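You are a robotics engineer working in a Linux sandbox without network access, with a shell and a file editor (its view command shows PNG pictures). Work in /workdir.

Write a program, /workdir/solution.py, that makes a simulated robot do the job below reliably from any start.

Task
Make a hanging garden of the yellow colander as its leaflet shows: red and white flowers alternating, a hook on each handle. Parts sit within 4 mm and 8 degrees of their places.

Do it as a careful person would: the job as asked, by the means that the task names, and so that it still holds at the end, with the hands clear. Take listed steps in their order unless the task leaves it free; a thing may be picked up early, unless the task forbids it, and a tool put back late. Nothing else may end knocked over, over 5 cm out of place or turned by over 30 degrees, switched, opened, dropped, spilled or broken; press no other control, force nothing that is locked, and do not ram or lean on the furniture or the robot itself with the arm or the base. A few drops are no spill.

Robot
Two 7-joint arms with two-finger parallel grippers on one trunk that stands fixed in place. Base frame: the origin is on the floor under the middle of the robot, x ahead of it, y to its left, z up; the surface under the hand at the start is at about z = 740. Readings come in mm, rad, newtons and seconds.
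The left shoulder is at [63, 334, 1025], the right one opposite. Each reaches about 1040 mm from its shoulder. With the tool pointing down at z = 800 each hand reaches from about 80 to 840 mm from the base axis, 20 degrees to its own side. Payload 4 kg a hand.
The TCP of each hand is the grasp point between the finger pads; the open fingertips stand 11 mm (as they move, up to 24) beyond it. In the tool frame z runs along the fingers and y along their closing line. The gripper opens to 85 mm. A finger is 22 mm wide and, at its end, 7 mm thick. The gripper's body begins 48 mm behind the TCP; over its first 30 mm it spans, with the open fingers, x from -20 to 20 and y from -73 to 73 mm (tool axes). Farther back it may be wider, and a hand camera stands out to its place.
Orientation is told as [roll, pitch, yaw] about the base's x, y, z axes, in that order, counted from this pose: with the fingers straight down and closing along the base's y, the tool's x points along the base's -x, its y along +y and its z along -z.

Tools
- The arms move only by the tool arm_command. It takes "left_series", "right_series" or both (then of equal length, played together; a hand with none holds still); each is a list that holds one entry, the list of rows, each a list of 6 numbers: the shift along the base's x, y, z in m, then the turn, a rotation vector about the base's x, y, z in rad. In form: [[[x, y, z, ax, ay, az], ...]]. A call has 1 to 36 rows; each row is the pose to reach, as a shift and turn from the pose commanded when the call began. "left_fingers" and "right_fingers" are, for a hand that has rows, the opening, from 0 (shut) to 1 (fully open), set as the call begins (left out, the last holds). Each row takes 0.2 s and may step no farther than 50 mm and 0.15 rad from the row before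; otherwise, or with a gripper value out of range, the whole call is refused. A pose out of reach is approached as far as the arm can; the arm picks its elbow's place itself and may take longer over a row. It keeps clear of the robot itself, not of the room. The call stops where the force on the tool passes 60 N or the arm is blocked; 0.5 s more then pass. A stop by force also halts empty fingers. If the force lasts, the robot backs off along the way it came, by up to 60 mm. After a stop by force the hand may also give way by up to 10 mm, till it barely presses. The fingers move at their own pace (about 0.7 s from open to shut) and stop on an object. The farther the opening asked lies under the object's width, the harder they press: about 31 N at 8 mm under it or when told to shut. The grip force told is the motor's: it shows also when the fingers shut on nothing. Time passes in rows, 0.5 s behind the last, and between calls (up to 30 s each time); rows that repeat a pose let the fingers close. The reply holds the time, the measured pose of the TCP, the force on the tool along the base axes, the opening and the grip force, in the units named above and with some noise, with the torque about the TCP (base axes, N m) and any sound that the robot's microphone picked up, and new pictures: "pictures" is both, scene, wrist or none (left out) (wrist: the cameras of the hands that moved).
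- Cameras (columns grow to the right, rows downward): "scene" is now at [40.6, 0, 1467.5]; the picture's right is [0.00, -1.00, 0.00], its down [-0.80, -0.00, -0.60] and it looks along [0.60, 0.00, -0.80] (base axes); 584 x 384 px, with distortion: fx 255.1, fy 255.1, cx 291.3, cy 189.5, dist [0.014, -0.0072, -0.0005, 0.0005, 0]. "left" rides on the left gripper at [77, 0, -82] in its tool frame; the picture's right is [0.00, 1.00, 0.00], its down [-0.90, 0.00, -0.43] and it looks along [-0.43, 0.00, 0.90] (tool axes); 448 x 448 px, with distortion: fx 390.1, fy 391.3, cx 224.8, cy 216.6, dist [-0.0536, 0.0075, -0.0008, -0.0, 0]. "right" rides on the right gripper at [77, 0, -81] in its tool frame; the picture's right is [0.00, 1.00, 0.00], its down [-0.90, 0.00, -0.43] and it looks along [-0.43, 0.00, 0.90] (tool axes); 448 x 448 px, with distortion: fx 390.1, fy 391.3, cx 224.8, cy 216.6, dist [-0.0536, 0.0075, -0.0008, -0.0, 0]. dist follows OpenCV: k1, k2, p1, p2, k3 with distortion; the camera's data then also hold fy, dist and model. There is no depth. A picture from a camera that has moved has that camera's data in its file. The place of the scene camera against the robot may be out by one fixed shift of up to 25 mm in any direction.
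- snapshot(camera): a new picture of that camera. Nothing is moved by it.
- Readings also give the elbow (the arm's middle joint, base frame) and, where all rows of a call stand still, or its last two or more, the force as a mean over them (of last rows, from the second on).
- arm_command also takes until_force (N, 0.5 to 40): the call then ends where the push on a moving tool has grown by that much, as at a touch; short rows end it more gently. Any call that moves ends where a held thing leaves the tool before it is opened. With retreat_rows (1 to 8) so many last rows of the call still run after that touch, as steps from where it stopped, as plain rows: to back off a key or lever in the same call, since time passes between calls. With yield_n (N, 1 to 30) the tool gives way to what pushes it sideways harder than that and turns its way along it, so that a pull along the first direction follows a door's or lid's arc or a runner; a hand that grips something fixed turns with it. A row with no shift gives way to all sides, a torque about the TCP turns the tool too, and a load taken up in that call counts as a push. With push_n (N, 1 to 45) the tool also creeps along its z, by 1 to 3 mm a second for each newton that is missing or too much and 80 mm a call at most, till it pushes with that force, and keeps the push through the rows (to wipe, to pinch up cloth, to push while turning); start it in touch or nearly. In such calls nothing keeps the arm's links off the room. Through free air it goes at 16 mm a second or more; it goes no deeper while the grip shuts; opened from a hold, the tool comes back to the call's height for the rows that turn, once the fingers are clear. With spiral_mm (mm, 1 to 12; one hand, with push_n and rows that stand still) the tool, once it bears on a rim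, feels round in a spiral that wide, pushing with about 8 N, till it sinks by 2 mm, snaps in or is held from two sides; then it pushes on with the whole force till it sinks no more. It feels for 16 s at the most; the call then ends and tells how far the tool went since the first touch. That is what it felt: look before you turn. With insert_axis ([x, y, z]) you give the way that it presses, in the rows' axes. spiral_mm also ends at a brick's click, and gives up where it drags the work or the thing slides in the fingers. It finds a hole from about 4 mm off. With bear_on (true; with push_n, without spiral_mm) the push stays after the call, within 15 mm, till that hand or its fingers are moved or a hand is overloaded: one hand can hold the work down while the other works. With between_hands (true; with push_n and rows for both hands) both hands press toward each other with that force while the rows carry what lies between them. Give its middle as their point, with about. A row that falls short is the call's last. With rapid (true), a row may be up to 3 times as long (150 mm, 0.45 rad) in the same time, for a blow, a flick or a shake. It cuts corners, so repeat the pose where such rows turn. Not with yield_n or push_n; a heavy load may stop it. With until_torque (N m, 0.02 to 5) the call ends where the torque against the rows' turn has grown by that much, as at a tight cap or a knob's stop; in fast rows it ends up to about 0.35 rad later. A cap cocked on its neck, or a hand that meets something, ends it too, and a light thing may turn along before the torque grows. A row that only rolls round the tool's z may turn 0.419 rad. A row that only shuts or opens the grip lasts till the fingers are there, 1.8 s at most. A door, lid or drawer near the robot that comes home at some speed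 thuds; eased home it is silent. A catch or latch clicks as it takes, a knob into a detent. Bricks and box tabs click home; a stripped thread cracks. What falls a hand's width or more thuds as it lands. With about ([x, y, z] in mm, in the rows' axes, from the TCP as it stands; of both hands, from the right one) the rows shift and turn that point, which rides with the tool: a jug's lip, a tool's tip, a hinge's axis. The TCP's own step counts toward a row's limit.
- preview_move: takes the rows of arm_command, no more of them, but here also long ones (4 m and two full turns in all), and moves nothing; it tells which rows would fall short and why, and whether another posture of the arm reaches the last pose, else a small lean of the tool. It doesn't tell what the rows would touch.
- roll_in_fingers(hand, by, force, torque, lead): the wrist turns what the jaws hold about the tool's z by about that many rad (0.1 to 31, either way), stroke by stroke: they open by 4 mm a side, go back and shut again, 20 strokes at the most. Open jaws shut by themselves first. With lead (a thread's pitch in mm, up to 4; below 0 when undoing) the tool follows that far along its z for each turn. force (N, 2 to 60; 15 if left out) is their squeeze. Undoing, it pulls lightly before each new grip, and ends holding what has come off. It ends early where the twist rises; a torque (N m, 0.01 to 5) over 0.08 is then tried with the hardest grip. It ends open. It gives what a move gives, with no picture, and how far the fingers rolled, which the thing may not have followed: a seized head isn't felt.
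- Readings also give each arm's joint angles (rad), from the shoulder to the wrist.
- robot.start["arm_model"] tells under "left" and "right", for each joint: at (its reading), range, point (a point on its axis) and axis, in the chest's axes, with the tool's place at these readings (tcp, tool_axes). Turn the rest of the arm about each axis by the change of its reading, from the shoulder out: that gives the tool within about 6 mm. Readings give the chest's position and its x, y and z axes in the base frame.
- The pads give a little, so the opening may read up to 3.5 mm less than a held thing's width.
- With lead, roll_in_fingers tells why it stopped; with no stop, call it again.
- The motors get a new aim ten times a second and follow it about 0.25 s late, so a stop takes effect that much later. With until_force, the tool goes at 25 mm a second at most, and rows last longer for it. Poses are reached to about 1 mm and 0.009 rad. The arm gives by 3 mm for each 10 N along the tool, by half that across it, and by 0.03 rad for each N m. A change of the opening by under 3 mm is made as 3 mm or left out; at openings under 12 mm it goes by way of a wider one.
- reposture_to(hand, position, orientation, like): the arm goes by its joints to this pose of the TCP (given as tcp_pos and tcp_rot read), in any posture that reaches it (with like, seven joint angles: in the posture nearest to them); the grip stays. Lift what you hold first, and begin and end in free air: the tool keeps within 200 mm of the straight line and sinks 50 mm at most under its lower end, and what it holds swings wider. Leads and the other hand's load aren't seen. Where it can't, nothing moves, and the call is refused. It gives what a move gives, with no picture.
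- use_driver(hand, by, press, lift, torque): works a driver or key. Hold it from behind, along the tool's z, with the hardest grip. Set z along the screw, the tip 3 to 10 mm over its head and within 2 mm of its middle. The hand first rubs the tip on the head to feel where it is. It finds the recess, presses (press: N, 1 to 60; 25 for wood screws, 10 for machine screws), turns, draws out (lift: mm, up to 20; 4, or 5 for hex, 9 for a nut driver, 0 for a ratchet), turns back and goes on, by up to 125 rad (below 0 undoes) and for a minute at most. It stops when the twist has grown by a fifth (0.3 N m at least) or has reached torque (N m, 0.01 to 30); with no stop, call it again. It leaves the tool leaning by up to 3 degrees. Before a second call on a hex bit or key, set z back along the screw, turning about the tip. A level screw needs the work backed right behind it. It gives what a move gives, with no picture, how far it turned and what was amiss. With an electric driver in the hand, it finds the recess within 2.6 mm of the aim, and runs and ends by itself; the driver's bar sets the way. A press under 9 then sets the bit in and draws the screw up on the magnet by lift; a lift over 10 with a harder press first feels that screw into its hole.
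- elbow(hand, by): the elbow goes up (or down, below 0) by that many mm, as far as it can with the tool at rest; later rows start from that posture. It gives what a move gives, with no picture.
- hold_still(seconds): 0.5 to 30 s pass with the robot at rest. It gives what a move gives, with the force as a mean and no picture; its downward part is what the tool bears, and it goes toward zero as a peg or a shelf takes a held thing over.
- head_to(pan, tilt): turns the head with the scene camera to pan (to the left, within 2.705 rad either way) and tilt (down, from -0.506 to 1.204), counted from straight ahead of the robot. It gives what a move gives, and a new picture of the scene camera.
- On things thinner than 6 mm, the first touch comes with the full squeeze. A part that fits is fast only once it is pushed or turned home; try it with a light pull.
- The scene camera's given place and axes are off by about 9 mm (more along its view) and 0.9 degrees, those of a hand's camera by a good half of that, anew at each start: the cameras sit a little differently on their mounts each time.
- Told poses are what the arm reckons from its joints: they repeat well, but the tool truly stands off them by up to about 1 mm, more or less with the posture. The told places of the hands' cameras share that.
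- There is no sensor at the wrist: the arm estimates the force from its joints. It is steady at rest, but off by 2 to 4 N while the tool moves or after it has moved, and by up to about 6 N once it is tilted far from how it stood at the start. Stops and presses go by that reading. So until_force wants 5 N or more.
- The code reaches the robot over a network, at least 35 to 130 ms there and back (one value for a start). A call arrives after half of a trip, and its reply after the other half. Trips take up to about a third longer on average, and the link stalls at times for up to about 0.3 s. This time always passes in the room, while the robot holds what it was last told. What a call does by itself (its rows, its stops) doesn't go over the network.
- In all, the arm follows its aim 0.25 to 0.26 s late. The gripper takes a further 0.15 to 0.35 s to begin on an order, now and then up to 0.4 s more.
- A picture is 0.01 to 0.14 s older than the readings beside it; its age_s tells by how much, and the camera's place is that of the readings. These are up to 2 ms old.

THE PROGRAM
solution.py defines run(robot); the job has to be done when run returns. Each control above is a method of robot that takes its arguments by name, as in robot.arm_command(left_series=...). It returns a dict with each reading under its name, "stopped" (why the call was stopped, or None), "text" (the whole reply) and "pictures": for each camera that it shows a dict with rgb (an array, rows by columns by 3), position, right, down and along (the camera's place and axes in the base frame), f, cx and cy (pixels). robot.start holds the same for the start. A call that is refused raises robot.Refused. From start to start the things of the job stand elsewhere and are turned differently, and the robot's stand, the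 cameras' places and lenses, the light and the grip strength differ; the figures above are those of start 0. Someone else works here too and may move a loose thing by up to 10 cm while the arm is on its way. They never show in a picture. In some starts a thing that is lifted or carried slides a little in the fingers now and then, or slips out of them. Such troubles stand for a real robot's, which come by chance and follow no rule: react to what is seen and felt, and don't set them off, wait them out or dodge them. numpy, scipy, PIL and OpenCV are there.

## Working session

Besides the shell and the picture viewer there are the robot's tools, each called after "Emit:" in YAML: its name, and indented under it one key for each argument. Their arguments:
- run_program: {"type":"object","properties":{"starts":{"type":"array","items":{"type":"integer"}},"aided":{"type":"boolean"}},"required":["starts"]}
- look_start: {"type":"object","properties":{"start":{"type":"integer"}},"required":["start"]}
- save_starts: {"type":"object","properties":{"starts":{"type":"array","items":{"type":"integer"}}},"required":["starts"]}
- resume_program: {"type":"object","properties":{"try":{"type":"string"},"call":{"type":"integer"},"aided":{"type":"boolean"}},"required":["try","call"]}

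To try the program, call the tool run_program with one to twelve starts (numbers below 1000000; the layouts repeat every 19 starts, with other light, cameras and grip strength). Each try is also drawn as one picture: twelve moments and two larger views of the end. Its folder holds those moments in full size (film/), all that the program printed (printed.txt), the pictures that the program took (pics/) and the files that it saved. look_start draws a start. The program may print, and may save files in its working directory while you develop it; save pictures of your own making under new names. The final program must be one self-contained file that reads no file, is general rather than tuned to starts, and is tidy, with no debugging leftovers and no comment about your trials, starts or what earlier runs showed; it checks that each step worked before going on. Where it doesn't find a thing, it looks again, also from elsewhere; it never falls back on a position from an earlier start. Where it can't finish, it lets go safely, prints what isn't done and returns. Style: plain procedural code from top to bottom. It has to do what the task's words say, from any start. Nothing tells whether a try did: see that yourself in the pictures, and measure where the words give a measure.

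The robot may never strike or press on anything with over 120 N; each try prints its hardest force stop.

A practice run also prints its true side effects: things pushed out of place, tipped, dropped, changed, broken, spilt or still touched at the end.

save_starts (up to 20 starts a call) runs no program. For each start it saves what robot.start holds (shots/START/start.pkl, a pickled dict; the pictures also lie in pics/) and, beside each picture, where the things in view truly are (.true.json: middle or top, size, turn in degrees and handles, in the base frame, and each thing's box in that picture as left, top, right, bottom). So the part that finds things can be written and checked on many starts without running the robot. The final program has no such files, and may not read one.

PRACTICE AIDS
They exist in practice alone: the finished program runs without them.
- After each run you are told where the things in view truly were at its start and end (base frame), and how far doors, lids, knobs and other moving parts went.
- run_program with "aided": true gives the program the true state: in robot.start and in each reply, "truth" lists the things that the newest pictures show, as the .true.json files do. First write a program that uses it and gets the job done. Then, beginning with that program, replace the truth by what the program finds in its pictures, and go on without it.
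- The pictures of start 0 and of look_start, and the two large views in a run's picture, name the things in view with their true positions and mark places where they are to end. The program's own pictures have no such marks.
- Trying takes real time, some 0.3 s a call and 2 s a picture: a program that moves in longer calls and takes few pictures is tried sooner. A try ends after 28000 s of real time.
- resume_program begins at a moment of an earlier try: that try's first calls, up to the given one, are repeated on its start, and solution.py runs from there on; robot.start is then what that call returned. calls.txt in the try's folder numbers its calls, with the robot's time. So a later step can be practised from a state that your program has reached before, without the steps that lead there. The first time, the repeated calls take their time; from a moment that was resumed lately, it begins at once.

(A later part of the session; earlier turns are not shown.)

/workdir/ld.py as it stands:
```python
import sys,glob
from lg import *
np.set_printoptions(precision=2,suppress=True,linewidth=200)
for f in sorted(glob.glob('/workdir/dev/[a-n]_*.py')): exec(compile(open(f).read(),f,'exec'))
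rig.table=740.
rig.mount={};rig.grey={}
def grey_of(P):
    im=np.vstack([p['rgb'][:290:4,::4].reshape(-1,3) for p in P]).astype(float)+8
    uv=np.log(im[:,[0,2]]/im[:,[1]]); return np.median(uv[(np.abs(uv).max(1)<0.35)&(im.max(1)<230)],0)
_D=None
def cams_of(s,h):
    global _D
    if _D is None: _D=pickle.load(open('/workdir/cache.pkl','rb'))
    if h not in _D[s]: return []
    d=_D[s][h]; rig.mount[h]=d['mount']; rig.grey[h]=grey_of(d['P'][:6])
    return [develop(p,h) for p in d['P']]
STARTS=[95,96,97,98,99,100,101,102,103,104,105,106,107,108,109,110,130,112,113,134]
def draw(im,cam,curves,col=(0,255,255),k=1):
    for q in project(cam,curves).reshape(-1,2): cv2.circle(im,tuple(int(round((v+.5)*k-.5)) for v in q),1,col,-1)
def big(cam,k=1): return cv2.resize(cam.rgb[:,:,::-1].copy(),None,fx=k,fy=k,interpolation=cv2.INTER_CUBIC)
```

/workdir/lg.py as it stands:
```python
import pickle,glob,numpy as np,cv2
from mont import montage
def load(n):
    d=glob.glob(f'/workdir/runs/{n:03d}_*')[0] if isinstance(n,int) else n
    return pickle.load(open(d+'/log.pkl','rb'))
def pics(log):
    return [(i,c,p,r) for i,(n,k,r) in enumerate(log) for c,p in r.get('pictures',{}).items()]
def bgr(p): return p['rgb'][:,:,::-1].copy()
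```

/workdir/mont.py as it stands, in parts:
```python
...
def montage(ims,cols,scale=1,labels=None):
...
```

```bash
cd /workdir; python - <<'E'
from ld import *
log=load('runs/008_start0')
P=[x for x in pics(log) if x[0] in (143,147,149,151,153,157,164,168,169,172,175,177,180,187,189)]
cv2.imwrite('v/sv.png',montage([bgr(p) for i,c,p,r in P],5,0.9,[f'{i} {c}' for i,c,p,r in P]))
b=pickle.load(open('ba1.pkl','rb')); print(type(b), b if not isinstance(b,dict) else {k:(v if np.size(v)<13 else '...') for k,v in b.items()})
E
```

```text
<class 'tuple'> (array([  0.47,   5.63,   0.66,  -0.01,   0.  ,   0.  ,   3.58,  -3.84,   8.59,  -0.  ,   0.01,   0.01, 627.38,  76.87, 808.34, 543.14, 106.31, 809.43, 475.43,  48.46, 808.94, 491.69, -39.2 , 808.87,
       575.8 , -68.98, 808.86, 643.61, -10.92, 808.54, 559.45,  18.75, 769.59]), [(0, 6, array([222.14, 197.71])), (0, 3, array([117.24,  92.81])), (0, 2, array([275.75,  61.06])), (0, 1, array([370.61, 183.95])), (0, 5, array([177.  , 336.81])), (0, 0, array([312.41, 313.74])), (1, 2, array([152.33,  68.42])), (1, 1, array([309.27,  77.93])), (1, 3, array([ 73.63, 199.8 ])), (1, 0, array([371.67, 216.94])), (1, 4, array([145.24, 326.42])), (1, 5, array([286.78, 333.96])), (1, 6, array([223.26, 200.55])), (2, 6, array([221.65, 202.13])), (2, 1, array([187.57,  56.46])), (2, 2, array([ 76.95, 163.72])), (2, 0, array([335.63, 106.  ])), (2, 4, array([251.51, 346.72])), (3, 1, array([ 96.4 , 125.93])), (3, 0, array([229.53,  52.3 ])), (3, 5, array([358.1 , 133.54])), (3, 6, array([225.02, 203.79])), (3, 3, array([220.61, 352.36])), (4, 6, array([224.26, 203.13])), (4, 4, array([371.41, 177.56])), (4, 3, array([319.65, 316.56])), (4, 2, array([175.78, 342.96])), (4, 0, array([126.34,  89.08])), (4, 5, array([275.37,  61.39])), (5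, 6, array([225.63, 197.34])), (5, 5, array([283.08,  66.8 ])), (5, 4, array([375.79, 191.5 ])), (5, 2, array([181.08, 334.54])), (5, 0, array([118.83,  98.55])), (6, 6, array([222.61, 202.53])), (7, 6, array([223.99, 202.3 ])), (7, 4, array([248.49, 324.61])), (7, 0, array([325.23, 132.51])), (7, 5, array([340.99, 254.52])), (7, 2, array([ 98.67, 182.24])), (7, 3, array([136.64, 294.34])), (8, 6, array([216.26, 220.97])), (8, 1, array([ 63.11, 254.45])), (8, 0, array([112.22, 105.28])), (8, 2, array([165.73, 369.28])), (8, 3, array([315.46, 340.62])), (8, 5, array([267.76,  75.67])), (8, 4, array([368.34, 196.1 ])), (9, 0, array([ 58.09, 209.79])), (9, 4, array([304.91,  99.66])), (9, 5, array([148.86,  82.33])), (9, 6, array([213.78, 222.53])), (9, 1, array([122.86, 350.09])), (9, 3, array([365.9 , 242.58])), (9, 2, array([274.67, 365.41])), (10, 6, array([215.66, 216.2 ])), (10, 5, array([ 66.02, 170.85])), (10, 0, array([ 98.95, 320.46])), (10, 4, array([188.75,  65.46])), (10, 3, array([339.94, 126.36])), (10, 2, array([356.68, 279.75])), (11, 3, array([227.11,  69.06])), (11, 2, array([358.1 , 163.99])), (11, 4, array([ 81.53, 141.54])), (11, 5, array([ 77.73, 296.02])), (11, 6, array([215.53, 220.96])), (12, 6, array([213.21, 215.88])), (12, 3, array([102.26, 109.79])), (12, 4, array([ 62.53, 259.47])), (12, 2, array([267.67,  77.4 ])), (12, 1, array([366.63, 204.1 ]))], [array([[ 53.24,   1.01],
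       [278.02,  25.46],
       [252.55,  28.84],
       [302.65,  35.  ],
       [235.19,  42.59],
       [270.84,  42.77],
       [293.62,  51.6 ],
       [317.57,  53.67],
       [  1.18,  55.64],
       [123.25,  55.16],
       [253.49,  54.5 ],
       [145.76,  60.57],
       [ 98.34,  62.26],
       [229.82,  60.75],
       [275.75,  61.06],
       [446.34,  63.1 ],
       [258.79,  72.1 ],
       [296.78,  70.96],
       [113.41,  74.71],
       [319.02,  74.28],
       [159.28,  74.68],
       [134.86,  78.41],
       [236.17,  77.36],
       [ 80.22,  80.37],
       [279.57,  79.87],
       [251.67,  89.63],
       [309.15,  90.52],
       [ 96.44,  91.3 ],
       [117.24,  92.81],
       [161.  ,  92.23],
       [137.87,  96.19],
       [271.93,  97.15],
       [292.27,  98.21],
       [ 75.21, 102.62],
       [102.32, 109.62],
       [152.26, 109.12],
       [122.09, 111.22],
       [ 83.17, 121.24],
       [136.59, 123.73],
       [ 99.37, 131.69],
       [118.34, 132.33],
       [371.12, 143.83],
       [350.96, 145.17],
       [392.12, 154.25],
       [337.52, 156.37],
       [230.55, 162.2 ],
       [211.28, 162.92],
       [367.02, 162.96],
       [247.49, 171.29],
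       [195.03, 173.02],
       [332.8 , 174.1 ],
       [352.5 , 173.51],
       [386.01, 173.71],
       [406.09, 174.46],
       [212.12, 182.21],
       [230.95, 181.62],
       [370.61, 183.95],
       [257.22, 187.49],
       [186.45, 189.8 ],
       [335.27, 194.07],
       [354.68, 193.9 ],
       [ 82.27, 196.05],
       [387.86, 195.5 ],
       [203.76, 198.28],
       [222.14, 197.71],
       [240.78, 197.06],
       [407.92, 197.89],
       [ 62.62, 202.14],
       [ 99.18, 201.3 ],
       [371.02, 204.93],
       [257.42, 206.  ],
       [187.59, 208.2 ],
       [344.  , 211.41],
       [213.52, 213.72],
       [231.81, 213.07],
       [110.32, 215.34],
       [397.11, 216.33],
       [ 46.73, 219.03],
       [ 73.99, 217.62],
       [ 91.62, 222.  ],
       [248.37, 221.96],
       [359.22, 222.4 ],
       [197.76, 223.7 ],
       [378.75, 224.64],
       [214.11, 232.03],
       [232.57, 231.36],
       [ 59.95, 234.12],
       [115.51, 234.3 ],
       [ 78.34, 237.79],
       [ 40.88, 242.11],
       [ 97.  , 241.14],
       [ 66.24, 254.35],
       [113.43, 253.24],
       [ 85.5 , 256.8 ],
       [ 47.66, 262.96],
       [102.85, 268.48],
       [316.62, 273.64],
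       [ 85.28, 277.26],
       [299.21, 278.13],
       [333.23, 279.62],
       [284.15, 289.78],
       [310.76, 293.97],
       [345.64, 295.56],
       [178.31, 299.24],
       [327.49, 300.86],
       [160.51, 301.24],
       [196.22, 305.  ],
       [275.15, 305.73],
       [295.37, 305.42],
       [146.67, 312.3 ],
       [312.41, 313.74],
       [172.73, 317.9 ],
       [209.96, 316.75],
       [349.05, 317.43],
       [329.67, 321.43],
       [190.74, 323.44],
       [275.31, 323.72],
       [296.19, 324.36],
       [158.92, 329.81],
       [139.88, 331.21],
       [215.5 , 333.66],
       [313.43, 333.31],
       [177.  , 336.81],
       [341.07, 338.16],
       [285.37, 340.55],
       [195.89, 341.29],
       [163.  , 349.65],
       [323.91, 350.74],
       [143.28, 352.37],
       [211.21, 352.86],
       [303.07, 351.16],
       [182.2 , 355.34],
       [197.4 , 368.62],
       [157.04, 369.14],
       [177.46, 375.07]]), array([[398.56,   0.62],
       [144.7 ,  31.35],
       [169.47,  32.09],
       [296.59,  40.04],
       [321.2 ,  42.28],
       [122.54,  43.58],
       [188.33,  44.71],
       [154.34,  48.87],
       [276.35,  50.13],
       [  0.97,  51.98],
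       [341.87,  56.77],
       [445.71,  54.95],
       [309.65,  58.33],
       [133.67,  60.03],
       [172.84,  59.28],
       [110.81,  64.33],
       [196.46,  62.94],
       [290.05,  66.44],
       [152.33,  68.42],
       [266.16,  67.14],
       [328.71,  71.82],
       [170.34,  78.06],
       [309.27,  77.93],
       [350.85,  78.59],
       [133.36,  80.39],
       [193.  ,  80.86],
       [112.26,  85.7 ],
       [267.54,  85.34],
       [290.32,  85.19],
       [151.3 ,  88.27],
       [326.47,  92.05],
       [179.85,  95.13],
       [307.9 ,  97.62],
       [346.86,  99.59],
       [124.02, 101.56],
       [278.85, 101.1 ],
       [161.08, 105.15],
       [141.57, 107.99],
       [296.09, 113.1 ],
       [333.37, 113.93],
       [315.23, 118.43],
       [ 68.9 , 159.39],
       [ 89.23, 159.76],
       [221.43, 163.78],
       [240.11, 167.86],
       [ 49.09, 170.32],
       [103.78, 170.39],
       [203.17, 169.72],
       [360.64, 175.56],
       [380.75, 177.38],
       [ 75.13, 178.46],
       [254.05, 180.86],
       [190.57, 183.97],
       [217.53, 182.86],
       [345.1 , 184.44],
       [ 90.73, 188.57],
       [110.54, 187.86],
       [235.8 , 186.8 ],
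       [ 36.73, 191.14],
       [ 57.28, 189.94],
       [399.31, 190.56],
       [372.63, 195.69],
       [205.12, 196.71],
       [ 73.63, 199.8 ],
       [223.26, 200.55],
       [259.72, 198.81],
       [186.97, 202.44],
       [336.44, 201.11],
       [241.4 , 204.23],
       [355.94, 203.81],
       [110.34, 208.16],
       [389.12, 209.13],
       [ 90.65, 209.13],
       [ 57.44, 211.97],
       [409.  , 212.39],
       [ 37.38, 214.79],
       [210.95, 214.14],
       [371.67, 216.94],
       [228.97, 218.  ],
       [255.46, 217.01],
       [ 75.18, 220.84],
       [192.93, 220.19],
       [334.46, 221.11],
       [353.7 , 224.18],
       [103.39, 226.12],
       [242.85, 230.79],
       [386.34, 230.79],
       [ 50.09, 233.1 ],
       [206.92, 232.48],
       [225.04, 236.35],
       [406.02, 235.67],
       [ 89.12, 238.01],
       [367.73, 237.47],
       [ 69.63, 240.95],
       [339.38, 239.61],
       [391.55, 252.29],
       [352.22, 252.95],
       [371.38, 257.86],
       [230.87, 268.21],
       [221.95, 268.51],
       [137.1 , 286.86],
       [155.19, 289.72],
       [120.64, 293.88],
       [280.77, 296.73],
       [299.03, 295.72],
       [171.88, 299.99],
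       [263.22, 305.03],
       [314.62, 304.57],
       [145.32, 306.5 ],
       [109.44, 310.61],
       [128.67, 314.6 ],
       [182.64, 314.93],
       [288.85, 314.41],
       [162.03, 316.92],
       [250.81, 318.78],
       [271.19, 322.89],
       [323.9 , 322.1 ],
       [304.58, 324.37],
       [145.24, 326.42],
       [107.73, 332.41],
       [128.18, 335.22],
       [184.47, 332.98],
       [286.78, 333.96],
       [163.17, 335.69],
       [246.96, 336.38],
       [268.24, 341.3 ],
       [302.86, 344.54],
       [323.33, 343.94],
       [146.13, 345.95],
       [175.88, 350.78],
       [117.64, 352.63],
       [283.91, 353.44],
       [253.68, 355.12],
       [158.52, 362.81],
       [311.43, 362.94],
       [136.83, 363.86],
       [269.77, 368.89],
       [291.28, 372.32],
       [123.63, 445.66],
       [294.5 , 443.65],
       [322.2 , 445.77],
       [170.62, 446.6 ]]), array([[392.51,   0.61],
       [190.91,  18.76],
       [166.17,  24.66],
       [214.29,  26.16],
       [194.98,  38.26],
       [149.15,  41.41],
       [172.24,  43.57],
       [228.8 ,  43.2 ],
       [  0.9 ,  50.41],
       [209.85,  53.05],
       [187.57,  56.46],
       [144.51,  62.61],
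       [231.48,  62.69],
       [445.8 ,  61.45],
       [166.23,  63.12],
       [333.54,  66.71],
       [202.23,  70.57],
       [311.45,  71.08],
       [356.69,  75.05],
       [181.29,  75.34],
       [151.47,  81.07],
       [223.29,  78.99],
       [296.98,  84.86],
       [341.13,  87.43],
       [206.66,  89.4 ],
       [320.24,  90.16],
       [166.5 ,  91.94],
       [186.24,  94.14],
       [372.41,  94.03],
       [293.46, 102.52],
       [355.65, 105.08],
       [335.63, 106.  ],
       [315.44, 108.23],
       [375.34, 116.86],
       [300.24, 120.57],
       [ 83.  , 122.74],
       [329.05, 124.36],
       [348.51, 123.69],
       [ 60.83, 128.45],
       [102.36, 128.66],
       [313.71, 136.35],
       [366.  , 135.98],
       [113.55, 142.77],
       [ 83.99, 143.3 ],
       [ 43.57, 145.67],
       [330.82, 146.16],
       [349.4 , 146.43],
       [ 63.53, 149.81],
       [ 96.28, 157.17],
       [115.62, 161.5 ],
       [ 76.95, 163.72],
       [228.91, 166.3 ],
       [ 37.91, 168.99],
       [209.94, 167.42],
       [ 58.09, 171.53],
       [245.99, 174.91],
       [ 90.95, 177.2 ],
       [194.03, 177.99],
       [110.18, 181.26],
       [ 73.02, 184.79],
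       [220.4 , 183.65],
       [ 45.45, 190.35],
       [256.15, 190.72],
       [237.01, 191.92],
       [205.01, 193.99],
       [185.87, 195.05],
       [ 98.95, 197.03],
       [ 62.38, 203.03],
       [221.65, 202.13],
       [ 82.01, 205.09],
       [238.04, 210.32],
       [257.09, 209.41],
       [206.26, 212.41],
       [360.2 , 211.74],
       [187.19, 213.83],
       [342.92, 216.45],
       [379.11, 218.16],
       [222.75, 220.5 ],
       [248.6 , 226.08],
       [197.77, 229.14],
       [330.6 , 230.21],
       [366.81, 233.71],
       [393.72, 235.18],
       [233.04, 236.24],
       [214.44, 237.44],
       [348.76, 237.55],
       [323.88, 248.85],
       [379.44, 250.22],
       [360.74, 253.66],
       [341.78, 256.33],
       [398.09, 258.22],
       [116.77, 264.99],
       [ 98.97, 267.92],
       [324.3 , 267.82],
       [371.41, 269.72],
       [133.65, 272.28],
       [352.07, 272.58],
       [ 84.24, 281.43],
       [333.48, 283.77],
       [119.89, 286.33],
       [147.35, 286.4 ],
       [101.77, 290.28],
       [350.85, 293.06],
       [133.97, 300.48],
       [154.58, 303.74],
       [115.08, 305.76],
       [ 96.62, 310.32],
       [254.05, 309.2 ],
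       [271.92, 312.53],
       [235.05, 313.08],
       [130.59, 319.15],
       [152.16, 321.67],
       [219.78, 323.5 ],
       [285.13, 324.64],
       [ 83.64, 325.67],
       [111.5 , 325.24],
       [257.87, 328.29],
       [238.73, 332.34],
       [139.67, 337.06],
       [ 98.49, 340.57],
       [212.36, 339.92],
       [270.99, 341.32],
       [120.04, 344.7 ],
       [290.26, 343.78],
       [251.51, 346.72],
       [231.62, 349.55],
       [214.67, 359.59],
       [264.73, 360.61],
       [284.89, 364.8 ],
       [244.39, 364.91],
       [227.35, 376.67],
       [269.17, 380.31],
       [247.55, 384.88],
       [117.66, 445.31],
       [323.68, 445.59]]), array([[ 46.83,   0.74],
       [404.47,   0.39],
       [218.18,  14.57],
       [242.65,  15.14],
       [197.83,  26.81],
       [262.33,  28.53],
       [218.61,  35.22],
       [241.24,  35.95],
       [187.61,  46.65],
       [446.15,  45.92],
       [271.47,  49.04],
       [  1.41,  53.3 ],
       [229.53,  52.3 ],
       [207.7 ,  53.28],
       [251.11,  54.54],
       [189.07,  67.08],
       [269.19,  69.24],
       [218.45,  69.38],
       [239.46,  69.97],
       [200.24,  82.03],
       [257.2 ,  83.5 ],
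       [ 91.47,  86.07],
       [113.56,  87.73],
       [218.24,  89.32],
       [238.81,  89.92],
       [342.9 ,  94.58],
       [365.1 ,  93.94],
       [ 70.41,  96.84],
       [130.1 ,  99.58],
       [325.87, 105.45],
       [385.48, 106.07],
       [ 87.76, 107.93],
       [108.69, 108.14],
       [346.81, 115.01],
       [367.55, 115.98],
       [ 58.37, 117.76],
       [136.82, 116.95],
       [318.23, 122.26],
       [ 76.5 , 127.17],
       [ 96.4 , 125.93],
       [116.62, 125.6 ],
       [396.55, 127.47],
       [338.12, 132.2 ],
       [358.1 , 133.54],
       [133.56, 135.84],
       [377.93, 136.08],
       [ 59.25, 141.13],
       [320.46, 141.47],
       [ 86.82, 145.22],
       [105.98, 143.58],
       [347.66, 150.57],
       [394.34, 150.87],
       [366.45, 153.27],
       [123.05, 153.43],
       [ 71.57, 159.44],
       [329.88, 159.62],
       [107.89, 165.38],
       [ 89.78, 167.75],
       [222.21, 167.12],
       [381.05, 168.37],
       [240.91, 170.6 ],
       [344.4 , 172.38],
       [204.28, 173.65],
       [362.38, 175.96],
       [255.14, 183.01],
       [228.42, 185.41],
       [192.05, 188.04],
       [210.91, 191.7 ],
       [294.07, 198.01],
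       [242.57, 197.55],
       [261.43, 201.01],
       [225.02, 203.79],
       [188.7 , 206.75],
       [207.6 , 209.98],
       [239.12, 215.79],
       [257.97, 219.52],
       [221.91, 222.  ],
       [195.06, 224.49],
       [ 88.98, 234.31],
       [245.69, 233.85],
       [106.94, 236.91],
       [209.42, 236.79],
< truncated lines 493-1143 >
...      [100.  , 275.14],
       [ 87.42, 290.39],
       [ 44.85, 293.17],
       [ 67.33, 297.41],
       [317.64, 297.67],
       [335.89, 302.31],
       [299.27, 303.83],
       [283.46, 317.33],
       [350.38, 317.65],
       [312.26, 319.79],
       [331.06, 325.5 ],
       [148.68, 330.05],
       [168.26, 328.84],
       [296.35, 333.36],
       [187.91, 335.4 ],
       [274.23, 334.77],
       [315.46, 340.62],
       [355.68, 340.38],
       [132.76, 341.14],
       [334.75, 347.12],
       [202.75, 348.32],
       [161.53, 348.66],
       [274.93, 354.18],
       [297.99, 353.58],
       [181.48, 355.34],
       [124.39, 361.08],
       [145.68, 360.89],
       [317.45, 361.59],
       [348.7 , 363.7 ],
       [208.71, 366.74],
       [165.73, 369.28],
       [286.63, 371.87],
       [186.84, 374.71],
       [330.25, 379.36],
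       [149.45, 382.53],
       [306.93, 381.77],
       [127.03, 384.37],
       [203.69, 387.4 ],
       [170.88, 389.76],
       [141.9 , 403.44],
       [187.9 , 404.53],
       [164.85, 410.97]]), array([[ 41.99,   0.38],
       [374.88,   0.83],
       [  0.83,  37.97],
       [143.26,  43.02],
       [168.02,  46.16],
       [120.37,  53.44],
       [186.19,  60.56],
       [293.24,  60.38],
       [152.01,  62.24],
       [317.61,  62.58],
       [273.05,  70.5 ],
       [130.65,  71.92],
       [107.22,  73.62],
       [169.94,  74.59],
       [337.64,  77.62],
       [445.82,  77.37],
       [193.54,  79.97],
       [305.68,  79.43],
       [148.86,  82.33],
       [262.4 ,  87.77],
       [286.11,  87.58],
       [129.05,  92.89],
       [166.39,  93.71],
       [324.41,  93.45],
       [107.32,  96.14],
       [188.89,  98.12],
       [304.91,  99.66],
       [346.29, 100.16],
       [146.66, 102.46],
       [263.22, 106.45],
       [285.81, 106.93],
       [175.04, 112.1 ],
       [118.28, 113.79],
       [321.8 , 114.36],
       [155.61, 120.75],
       [303.16, 119.76],
       [135.55, 122.19],
       [341.99, 121.93],
       [273.98, 123.05],
       [291.01, 135.68],
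       [328.21, 136.65],
       [310.05, 141.3 ],
       [211.01, 151.25],
       [ 56.82, 167.24],
       [ 77.98, 170.17],
       [ 34.62, 176.11],
       [ 92.28, 182.7 ],
       [213.56, 184.86],
       [ 61.51, 187.88],
       [194.78, 189.95],
       [232.45, 189.94],
       [ 19.61, 195.97],
       [ 41.57, 197.56],
       [ 77.1 , 200.21],
       [355.03, 200.19],
       [ 97.74, 201.52],
       [375.48, 201.53],
       [181.05, 203.84],
       [208.79, 204.09],
       [246.22, 203.67],
       [ 58.09, 209.79],
       [227.11, 208.98],
       [338.92, 209.33],
       [394.34, 214.65],
       [195.16, 217.82],
       [ 17.64, 220.76],
       [ 39.44, 220.56],
       [366.98, 220.56],
       [ 75.12, 221.49],
       [ 95.84, 222.47],
       [176.08, 222.66],
       [213.78, 222.53],
       [251.15, 222.46],
       [329.87, 226.41],
       [232.07, 227.34],
       [349.89, 229.3 ],
       [ 57.62, 232.  ],
       [384.04, 234.16],
       [200.23, 236.11],
       [404.56, 236.94],
       [ 87.  , 240.6 ],
       [ 29.32, 241.69],
       [181.3 , 241.47],
       [218.58, 240.98],
       [246.18, 241.18],
       [365.9 , 242.58],
       [327.49, 247.31],
       [347.28, 250.39],
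       [ 49.46, 252.42],
       [ 70.72, 251.57],
       [195.07, 255.15],
       [232.48, 255.02],
       [381.1 , 256.7 ],
       [213.81, 260.08],
       [401.62, 261.26],
       [361.69, 264.22],
       [332.31, 266.51],
       [386.48, 279.07],
       [345.43, 280.35],
       [365.36, 285.46],
       [117.77, 307.4 ],
       [136.75, 311.86],
       [ 99.28, 313.49],
       [153.71, 323.96],
       [269.43, 325.67],
       [288.73, 324.99],
       [ 85.66, 330.18],
       [124.79, 329.04],
       [250.48, 333.85],
       [304.97, 334.54],
       [105.97, 336.25],
       [141.93, 341.17],
       [164.24, 340.55],
       [277.33, 344.7 ],
       [236.66, 347.95],
       [122.86, 350.09],
       [ 81.53, 353.3 ],
       [258.17, 352.97],
       [314.53, 353.33],
       [293.69, 355.29],
       [103.58, 358.11],
       [164.93, 359.86],
       [141.47, 361.29],
       [274.67, 365.41],
       [231.87, 366.81],
       [122.08, 371.14],
       [254.13, 372.66],
       [ 90.33, 375.91],
       [313.44, 376.58],
       [291.37, 377.06],
       [154.21, 378.54],
       [270.79, 386.12],
       [238.19, 387.09],
       [110.37, 389.86],
       [134.27, 390.41],
       [300.11, 396.93],
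       [254.96, 402.53],
       [278.06, 406.69],
       [ 35.69, 446.5 ],
       [381.86, 446.73]]), array([[ 39.69,   0.81],
       [ 63.79,   0.87],
       [382.13,   0.94],
       [194.5 ,  27.31],
       [168.08,  31.75],
       [218.63,  36.32],
       [  0.93,  36.77],
       [149.05,  47.93],
       [197.69,  47.36],
       [173.21,  51.39],
       [232.75,  54.45],
       [212.22,  63.41],
       [188.75,  65.46],
       [445.88,  66.97],
       [143.04,  69.36],
       [165.86,  71.03],
       [234.27,  74.5 ],
       [203.15,  80.51],
       [180.87,  84.31],
       [340.74,  86.62],
       [149.29,  88.59],
       [224.57,  90.45],
       [317.23,  89.15],
       [364.44,  97.26],
       [164.58, 100.37],
       [206.76, 100.03],
       [301.14, 101.73],
       [184.93, 103.72],
       [347.15, 108.21],
       [324.95, 109.02],
       [379.66, 117.98],
       [296.22, 119.23],
       [318.63, 126.85],
       [339.94, 126.36],
       [ 74.46, 128.72],
       [361.16, 127.39],
       [ 50.48, 134.22],
       [ 94.84, 135.33],
       [301.97, 138.08],
       [380.86, 141.32],
       [331.8 , 144.47],
       [352.09, 145.59],
       [ 74.41, 150.06],
       [105.92, 150.21],
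       [ 31.15, 151.74],
       [ 52.39, 156.26],
       [315.12, 155.19],
       [369.6 , 159.64],
       [ 86.93, 164.49],
       [332.08, 166.63],
       [351.53, 168.53],
       [ 66.02, 170.85],
       [107.11, 169.68],
       [ 23.88, 175.89],
       [ 45.46, 178.7 ],
       [205.43, 179.97],
       [225.15, 179.89],
       [ 80.26, 185.09],
       [100.4 , 189.83],
       [188.37, 189.97],
       [242.36, 189.64],
       [ 60.74, 192.58],
       [ 30.97, 198.02],
       [215.54, 197.2 ],
       [ 87.62, 206.  ],
       [232.07, 206.72],
       [252.08, 206.67],
       [178.98, 207.03],
       [198.93, 207.02],
       [ 48.48, 211.57],
       [ 69.38, 214.  ],
       [215.66, 216.2 ],
       [179.35, 226.49],
       [199.12, 226.02],
       [232.12, 225.83],
       [252.01, 225.97],
       [215.87, 235.21],
       [358.41, 236.4 ],
       [340.42, 239.54],
       [242.23, 242.58],
       [189.2 , 242.93],
       [377.9 , 244.88],
       [206.27, 252.12],
       [225.41, 252.04],
       [326.68, 252.72],
       [364.  , 259.63],
       [345.18, 261.93],
       [392.27, 263.88],
       [318.58, 271.46],
       [102.79, 277.33],
       [376.45, 278.1 ],
       [ 83.98, 280.07],
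       [356.68, 279.75],
       [336.79, 280.76],
       [120.13, 285.4 ],
       [395.4 , 288.39],
       [317.97, 291.22],
       [ 67.43, 294.4 ],
       [346.7 , 298.43],
       [367.2 , 298.29],
       [105.12, 299.97],
       [133.75, 300.58],
       [ 85.73, 303.83],
       [326.88, 308.46],
       [385.5 , 309.89],
       [ 59.04, 316.98],
       [118.88, 315.27],
       [ 98.95, 320.46],
       [140.48, 319.11],
       [344.27, 319.77],
       [365.54, 320.59],
       [ 79.19, 325.11],
       [243.23, 329.41],
       [223.4 , 332.62],
       [261.62, 334.13],
       [114.46, 335.21],
       [136.87, 338.26],
       [ 63.22, 340.88],
       [ 94.  , 341.35],
       [207.1 , 342.76],
       [274.65, 347.91],
       [246.38, 349.94],
       [122.83, 354.57],
       [226.31, 353.03],
       [ 79.36, 358.02],
       [198.5 , 359.94],
       [101.86, 362.54],
       [259.13, 364.82],
       [279.13, 368.68],
       [238.91, 369.29],
       [217.97, 371.19],
       [199.96, 381.23],
       [251.81, 385.13],
       [230.53, 388.48],
       [272.59, 390.89],
       [212.18, 400.29],
       [255.45, 406.82],
       [232.81, 410.31],
       [ 46.41, 445.97],
       [377.59, 446.42]]), array([[ 48.33,   1.12],
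       [372.18,   1.13],
       [216.35,  32.05],
       [243.  ,  34.22],
       [193.69,  42.87],
       [  1.15,  42.04],
       [263.82,  48.81],
       [215.99,  51.85],
       [240.56,  54.04],
       [181.99,  61.9 ],
       [203.6 ,  68.9 ],
       [227.11,  69.06],
       [272.54,  69.36],
       [250.36,  72.7 ],
       [445.91,  74.97],
       [182.96,  81.71],
       [214.58,  85.12],
       [237.09,  87.03],
       [268.71,  88.74],
       [194.47,  96.79],
       [ 76.07, 102.26],
       [100.52, 102.67],
       [255.15, 101.6 ],
       [213.39, 104.83],
       [235.42, 106.48],
       [ 52.95, 114.58],
       [118.34, 113.9 ],
       [ 72.2 , 124.14],
       [ 95.04, 123.09],
       [345.46, 122.99],
       [368.97, 126.35],
       [125.34, 130.86],
       [326.57, 131.05],
       [ 39.77, 136.67],
       [103.43, 140.33],
       [ 81.53, 141.54],
       [389.43, 142.11],
       [ 59.8 , 144.45],
       [347.83, 143.84],
       [317.41, 146.72],
       [369.65, 148.41],
       [121.51, 149.9 ],
       [ 91.72, 158.9 ],
       [ 40.9 , 159.96],
       [337.26, 159.34],
       [ 71.13, 161.56],
       [358.1 , 163.99],
       [318.29, 166.09],
       [398.89, 165.63],
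       [110.11, 167.97],
       [378.67, 170.12],
       [ 54.48, 177.12],
       [ 93.66, 180.67],
       [345.72, 179.29],
       [ 74.14, 184.35],
       [214.29, 183.14],
       [326.77, 185.55],
       [365.2 , 185.17],
       [233.61, 187.86],
       [394.36, 188.18],
       [195.21, 188.89],
       [340.63, 200.52],
       [219.87, 202.34],
       [247.88, 201.4 ],
       [181.95, 203.2 ],
       [378.93, 202.94],
       [201.33, 207.95],
       [358.9 , 207.07],
       [233.96, 215.49],
       [253.25, 220.03],
       [177.78, 222.19],
       [215.53, 220.96],
       [197.12, 226.45],
       [144.25, 229.55],
       [229.48, 233.99],
       [248.54, 238.73],
       [183.61, 240.64],
       [211.15, 239.35],
       [ 72.49, 252.71],
       [235.13, 252.5 ],
       [ 91.32, 254.53],
       [197.91, 253.67],
       [216.61, 258.01],
       [ 52.97, 263.01],
       [106.42, 266.37],
       [331.51, 272.85],
       [350.19, 273.99],
       [ 68.58, 276.5 ],
       [ 88.28, 277.31],
       [ 39.59, 283.45],
       [315.16, 282.24],
       [116.11, 284.42],
       [367.08, 286.82],
       [ 57.25, 296.14],
       [ 77.73, 296.02],
       [ 98.22, 295.41],
       [331.13, 295.5 ],
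       [303.04, 298.5 ],
       [350.26, 297.83],
       [118.28, 304.1 ],
       [ 38.21, 308.12],
       [376.95, 308.54],
       [318.72, 311.9 ],
       [ 89.37, 314.02],
       [ 68.27, 315.55],
       [338.61, 315.56],
       [298.05, 317.6 ],
       [358.19, 318.61],
       [110.46, 322.28],
       [ 52.09, 327.99],
       [324.53, 331.42],
       [ 93.44, 335.14],
       [196.19, 336.28],
       [344.76, 335.96],
       [ 71.02, 338.43],
       [216.44, 337.79],
       [302.86, 336.67],
       [177.97, 342.61],
       [233.47, 346.67],
       [317.55, 351.68],
       [358.51, 351.35],
       [165.79, 357.63],
       [194.68, 357.2 ],
       [214.9 , 358.64],
       [338.63, 357.92],
       [243.23, 362.96],
       [182.56, 373.22],
       [203.26, 376.1 ],
       [224.29, 376.17],
       [162.67, 379.04],
       [243.04, 384.63],
       [191.18, 393.01],
       [212.68, 394.54],
       [170.56, 400.79],
       [231.83, 404.94],
       [188.7 , 415.29],
       [211.7 , 416.77],
       [ 35.21, 445.85]]), array([[ 51.78,   1.28],
       [362.84,   0.67],
       [269.19,  41.55],
       [  0.86,  42.97],
       [242.94,  44.63],
       [295.12,  51.56],
       [225.16,  58.41],
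       [262.23,  58.94],
       [285.97,  68.02],
       [107.62,  71.74],
       [244.42,  70.51],
       [310.83,  70.71],
       [131.8 ,  76.88],
       [219.94,  76.69],
       [267.67,  77.4 ],
       [ 81.09,  79.34],
       [446.09,  80.56],
       [289.57,  87.64],
       [250.27,  88.33],
       [ 97.71,  91.74],
       [146.41,  90.97],
       [312.6 ,  91.46],
       [226.79,  93.47],
       [120.72,  94.95],
       [271.91,  96.38],
       [ 62.19,  98.14],
       [243.13, 105.82],
       [ 80.03, 108.65],
       [302.64, 107.52],
       [102.26, 109.79],
       [148.63, 108.5 ],
       [124.35, 112.93],
       [264.21, 113.72],
       [285.11, 114.99],
       [ 57.56, 120.67],
       [139.65, 125.9 ],
       [ 86.85, 127.18],
       [107.9 , 128.34],
       [ 66.66, 139.47],
       [123.54, 140.82],
       [ 84.22, 149.75],
       [104.35, 149.74],
       [346.05, 164.02],
       [366.98, 163.22],
       [388.86, 174.68],
       [332.31, 175.  ],
       [201.92, 180.14],
       [222.  , 179.54],
       [362.78, 182.63],
       [185.14, 190.57],
       [239.42, 188.94],
       [327.48, 193.04],
       [347.83, 192.99],
       [382.53, 194.37],
       [403.55, 195.98],
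       [202.96, 199.99],
       [222.4 , 199.33],
       [366.63, 204.1 ],
       [249.57, 205.5 ],
       [176.18, 207.8 ],
       [330.03, 213.55],
       [350.12, 213.87],
       [ 66.65, 216.04],
       [194.11, 216.56],
       [213.21, 215.88],
       [232.42, 215.26],
       [384.41, 216.8 ],
       [ 84.65, 220.81],
       [405.31, 220.19],
       [ 45.58, 223.  ],
       [249.79, 224.4 ],
       [367.02, 225.72],
       [177.4 , 226.85],
       [204.48, 232.18],
       [223.43, 231.69],
       [339.04, 231.54],
       [ 96.52, 235.22],
       [ 57.87, 238.68],
       [394.09, 238.6 ],
       [ 28.48, 241.23],
       [ 76.69, 242.6 ],
       [240.53, 240.92],
       [188.  , 242.65],
       [354.8 , 243.45],
       [374.97, 246.41],
       [224.08, 250.49],
       [205.08, 251.09],
       [102.07, 254.74],
       [ 42.78, 256.38],
       [ 62.53, 259.47],
       [ 82.56, 262.29],
       [ 21.99, 265.63],
       [ 99.82, 274.38],
       [ 49.51, 277.2 ],
       [ 70.12, 279.06],
       [ 29.55, 287.74],
       [ 88.61, 290.67],
       [310.88, 295.53],
       [ 47.63, 300.21],
       [ 69.6 , 300.5 ],
       [292.96, 299.54],
       [328.01, 302.07],
       [277.37, 311.55],
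       [304.68, 316.57],
       [340.85, 319.4 ],
       [167.66, 321.4 ],
       [148.98, 323.81],
       [322.1 , 324.42],
       [186.38, 327.22],
       [267.9 , 328.13],
       [288.97, 328.44],
       [134.2 , 335.65],
       [306.53, 337.52],
       [200.48, 339.58],
       [161.59, 341.29],
       [344.37, 342.51],
       [324.36, 346.21],
       [180.39, 346.96],
       [268.11, 347.36],
       [289.58, 348.45],
       [147.05, 354.15],
       [127.  , 355.93],
       [206.1 , 357.69],
       [307.47, 358.43],
       [165.94, 361.28],
       [336.09, 364.48],
       [185.5 , 366.01],
       [278.41, 365.5 ],
       [150.97, 375.37],
       [130.27, 378.77],
       [201.34, 378.25],
       [296.63, 377.38],
       [318.21, 377.44],
       [171.  , 381.21],
       [144.48, 396.52],
       [186.76, 395.38],
       [165.7 , 402.58],
       [ 47.83, 445.74],
       [369.59, 445.9 ]])])
```

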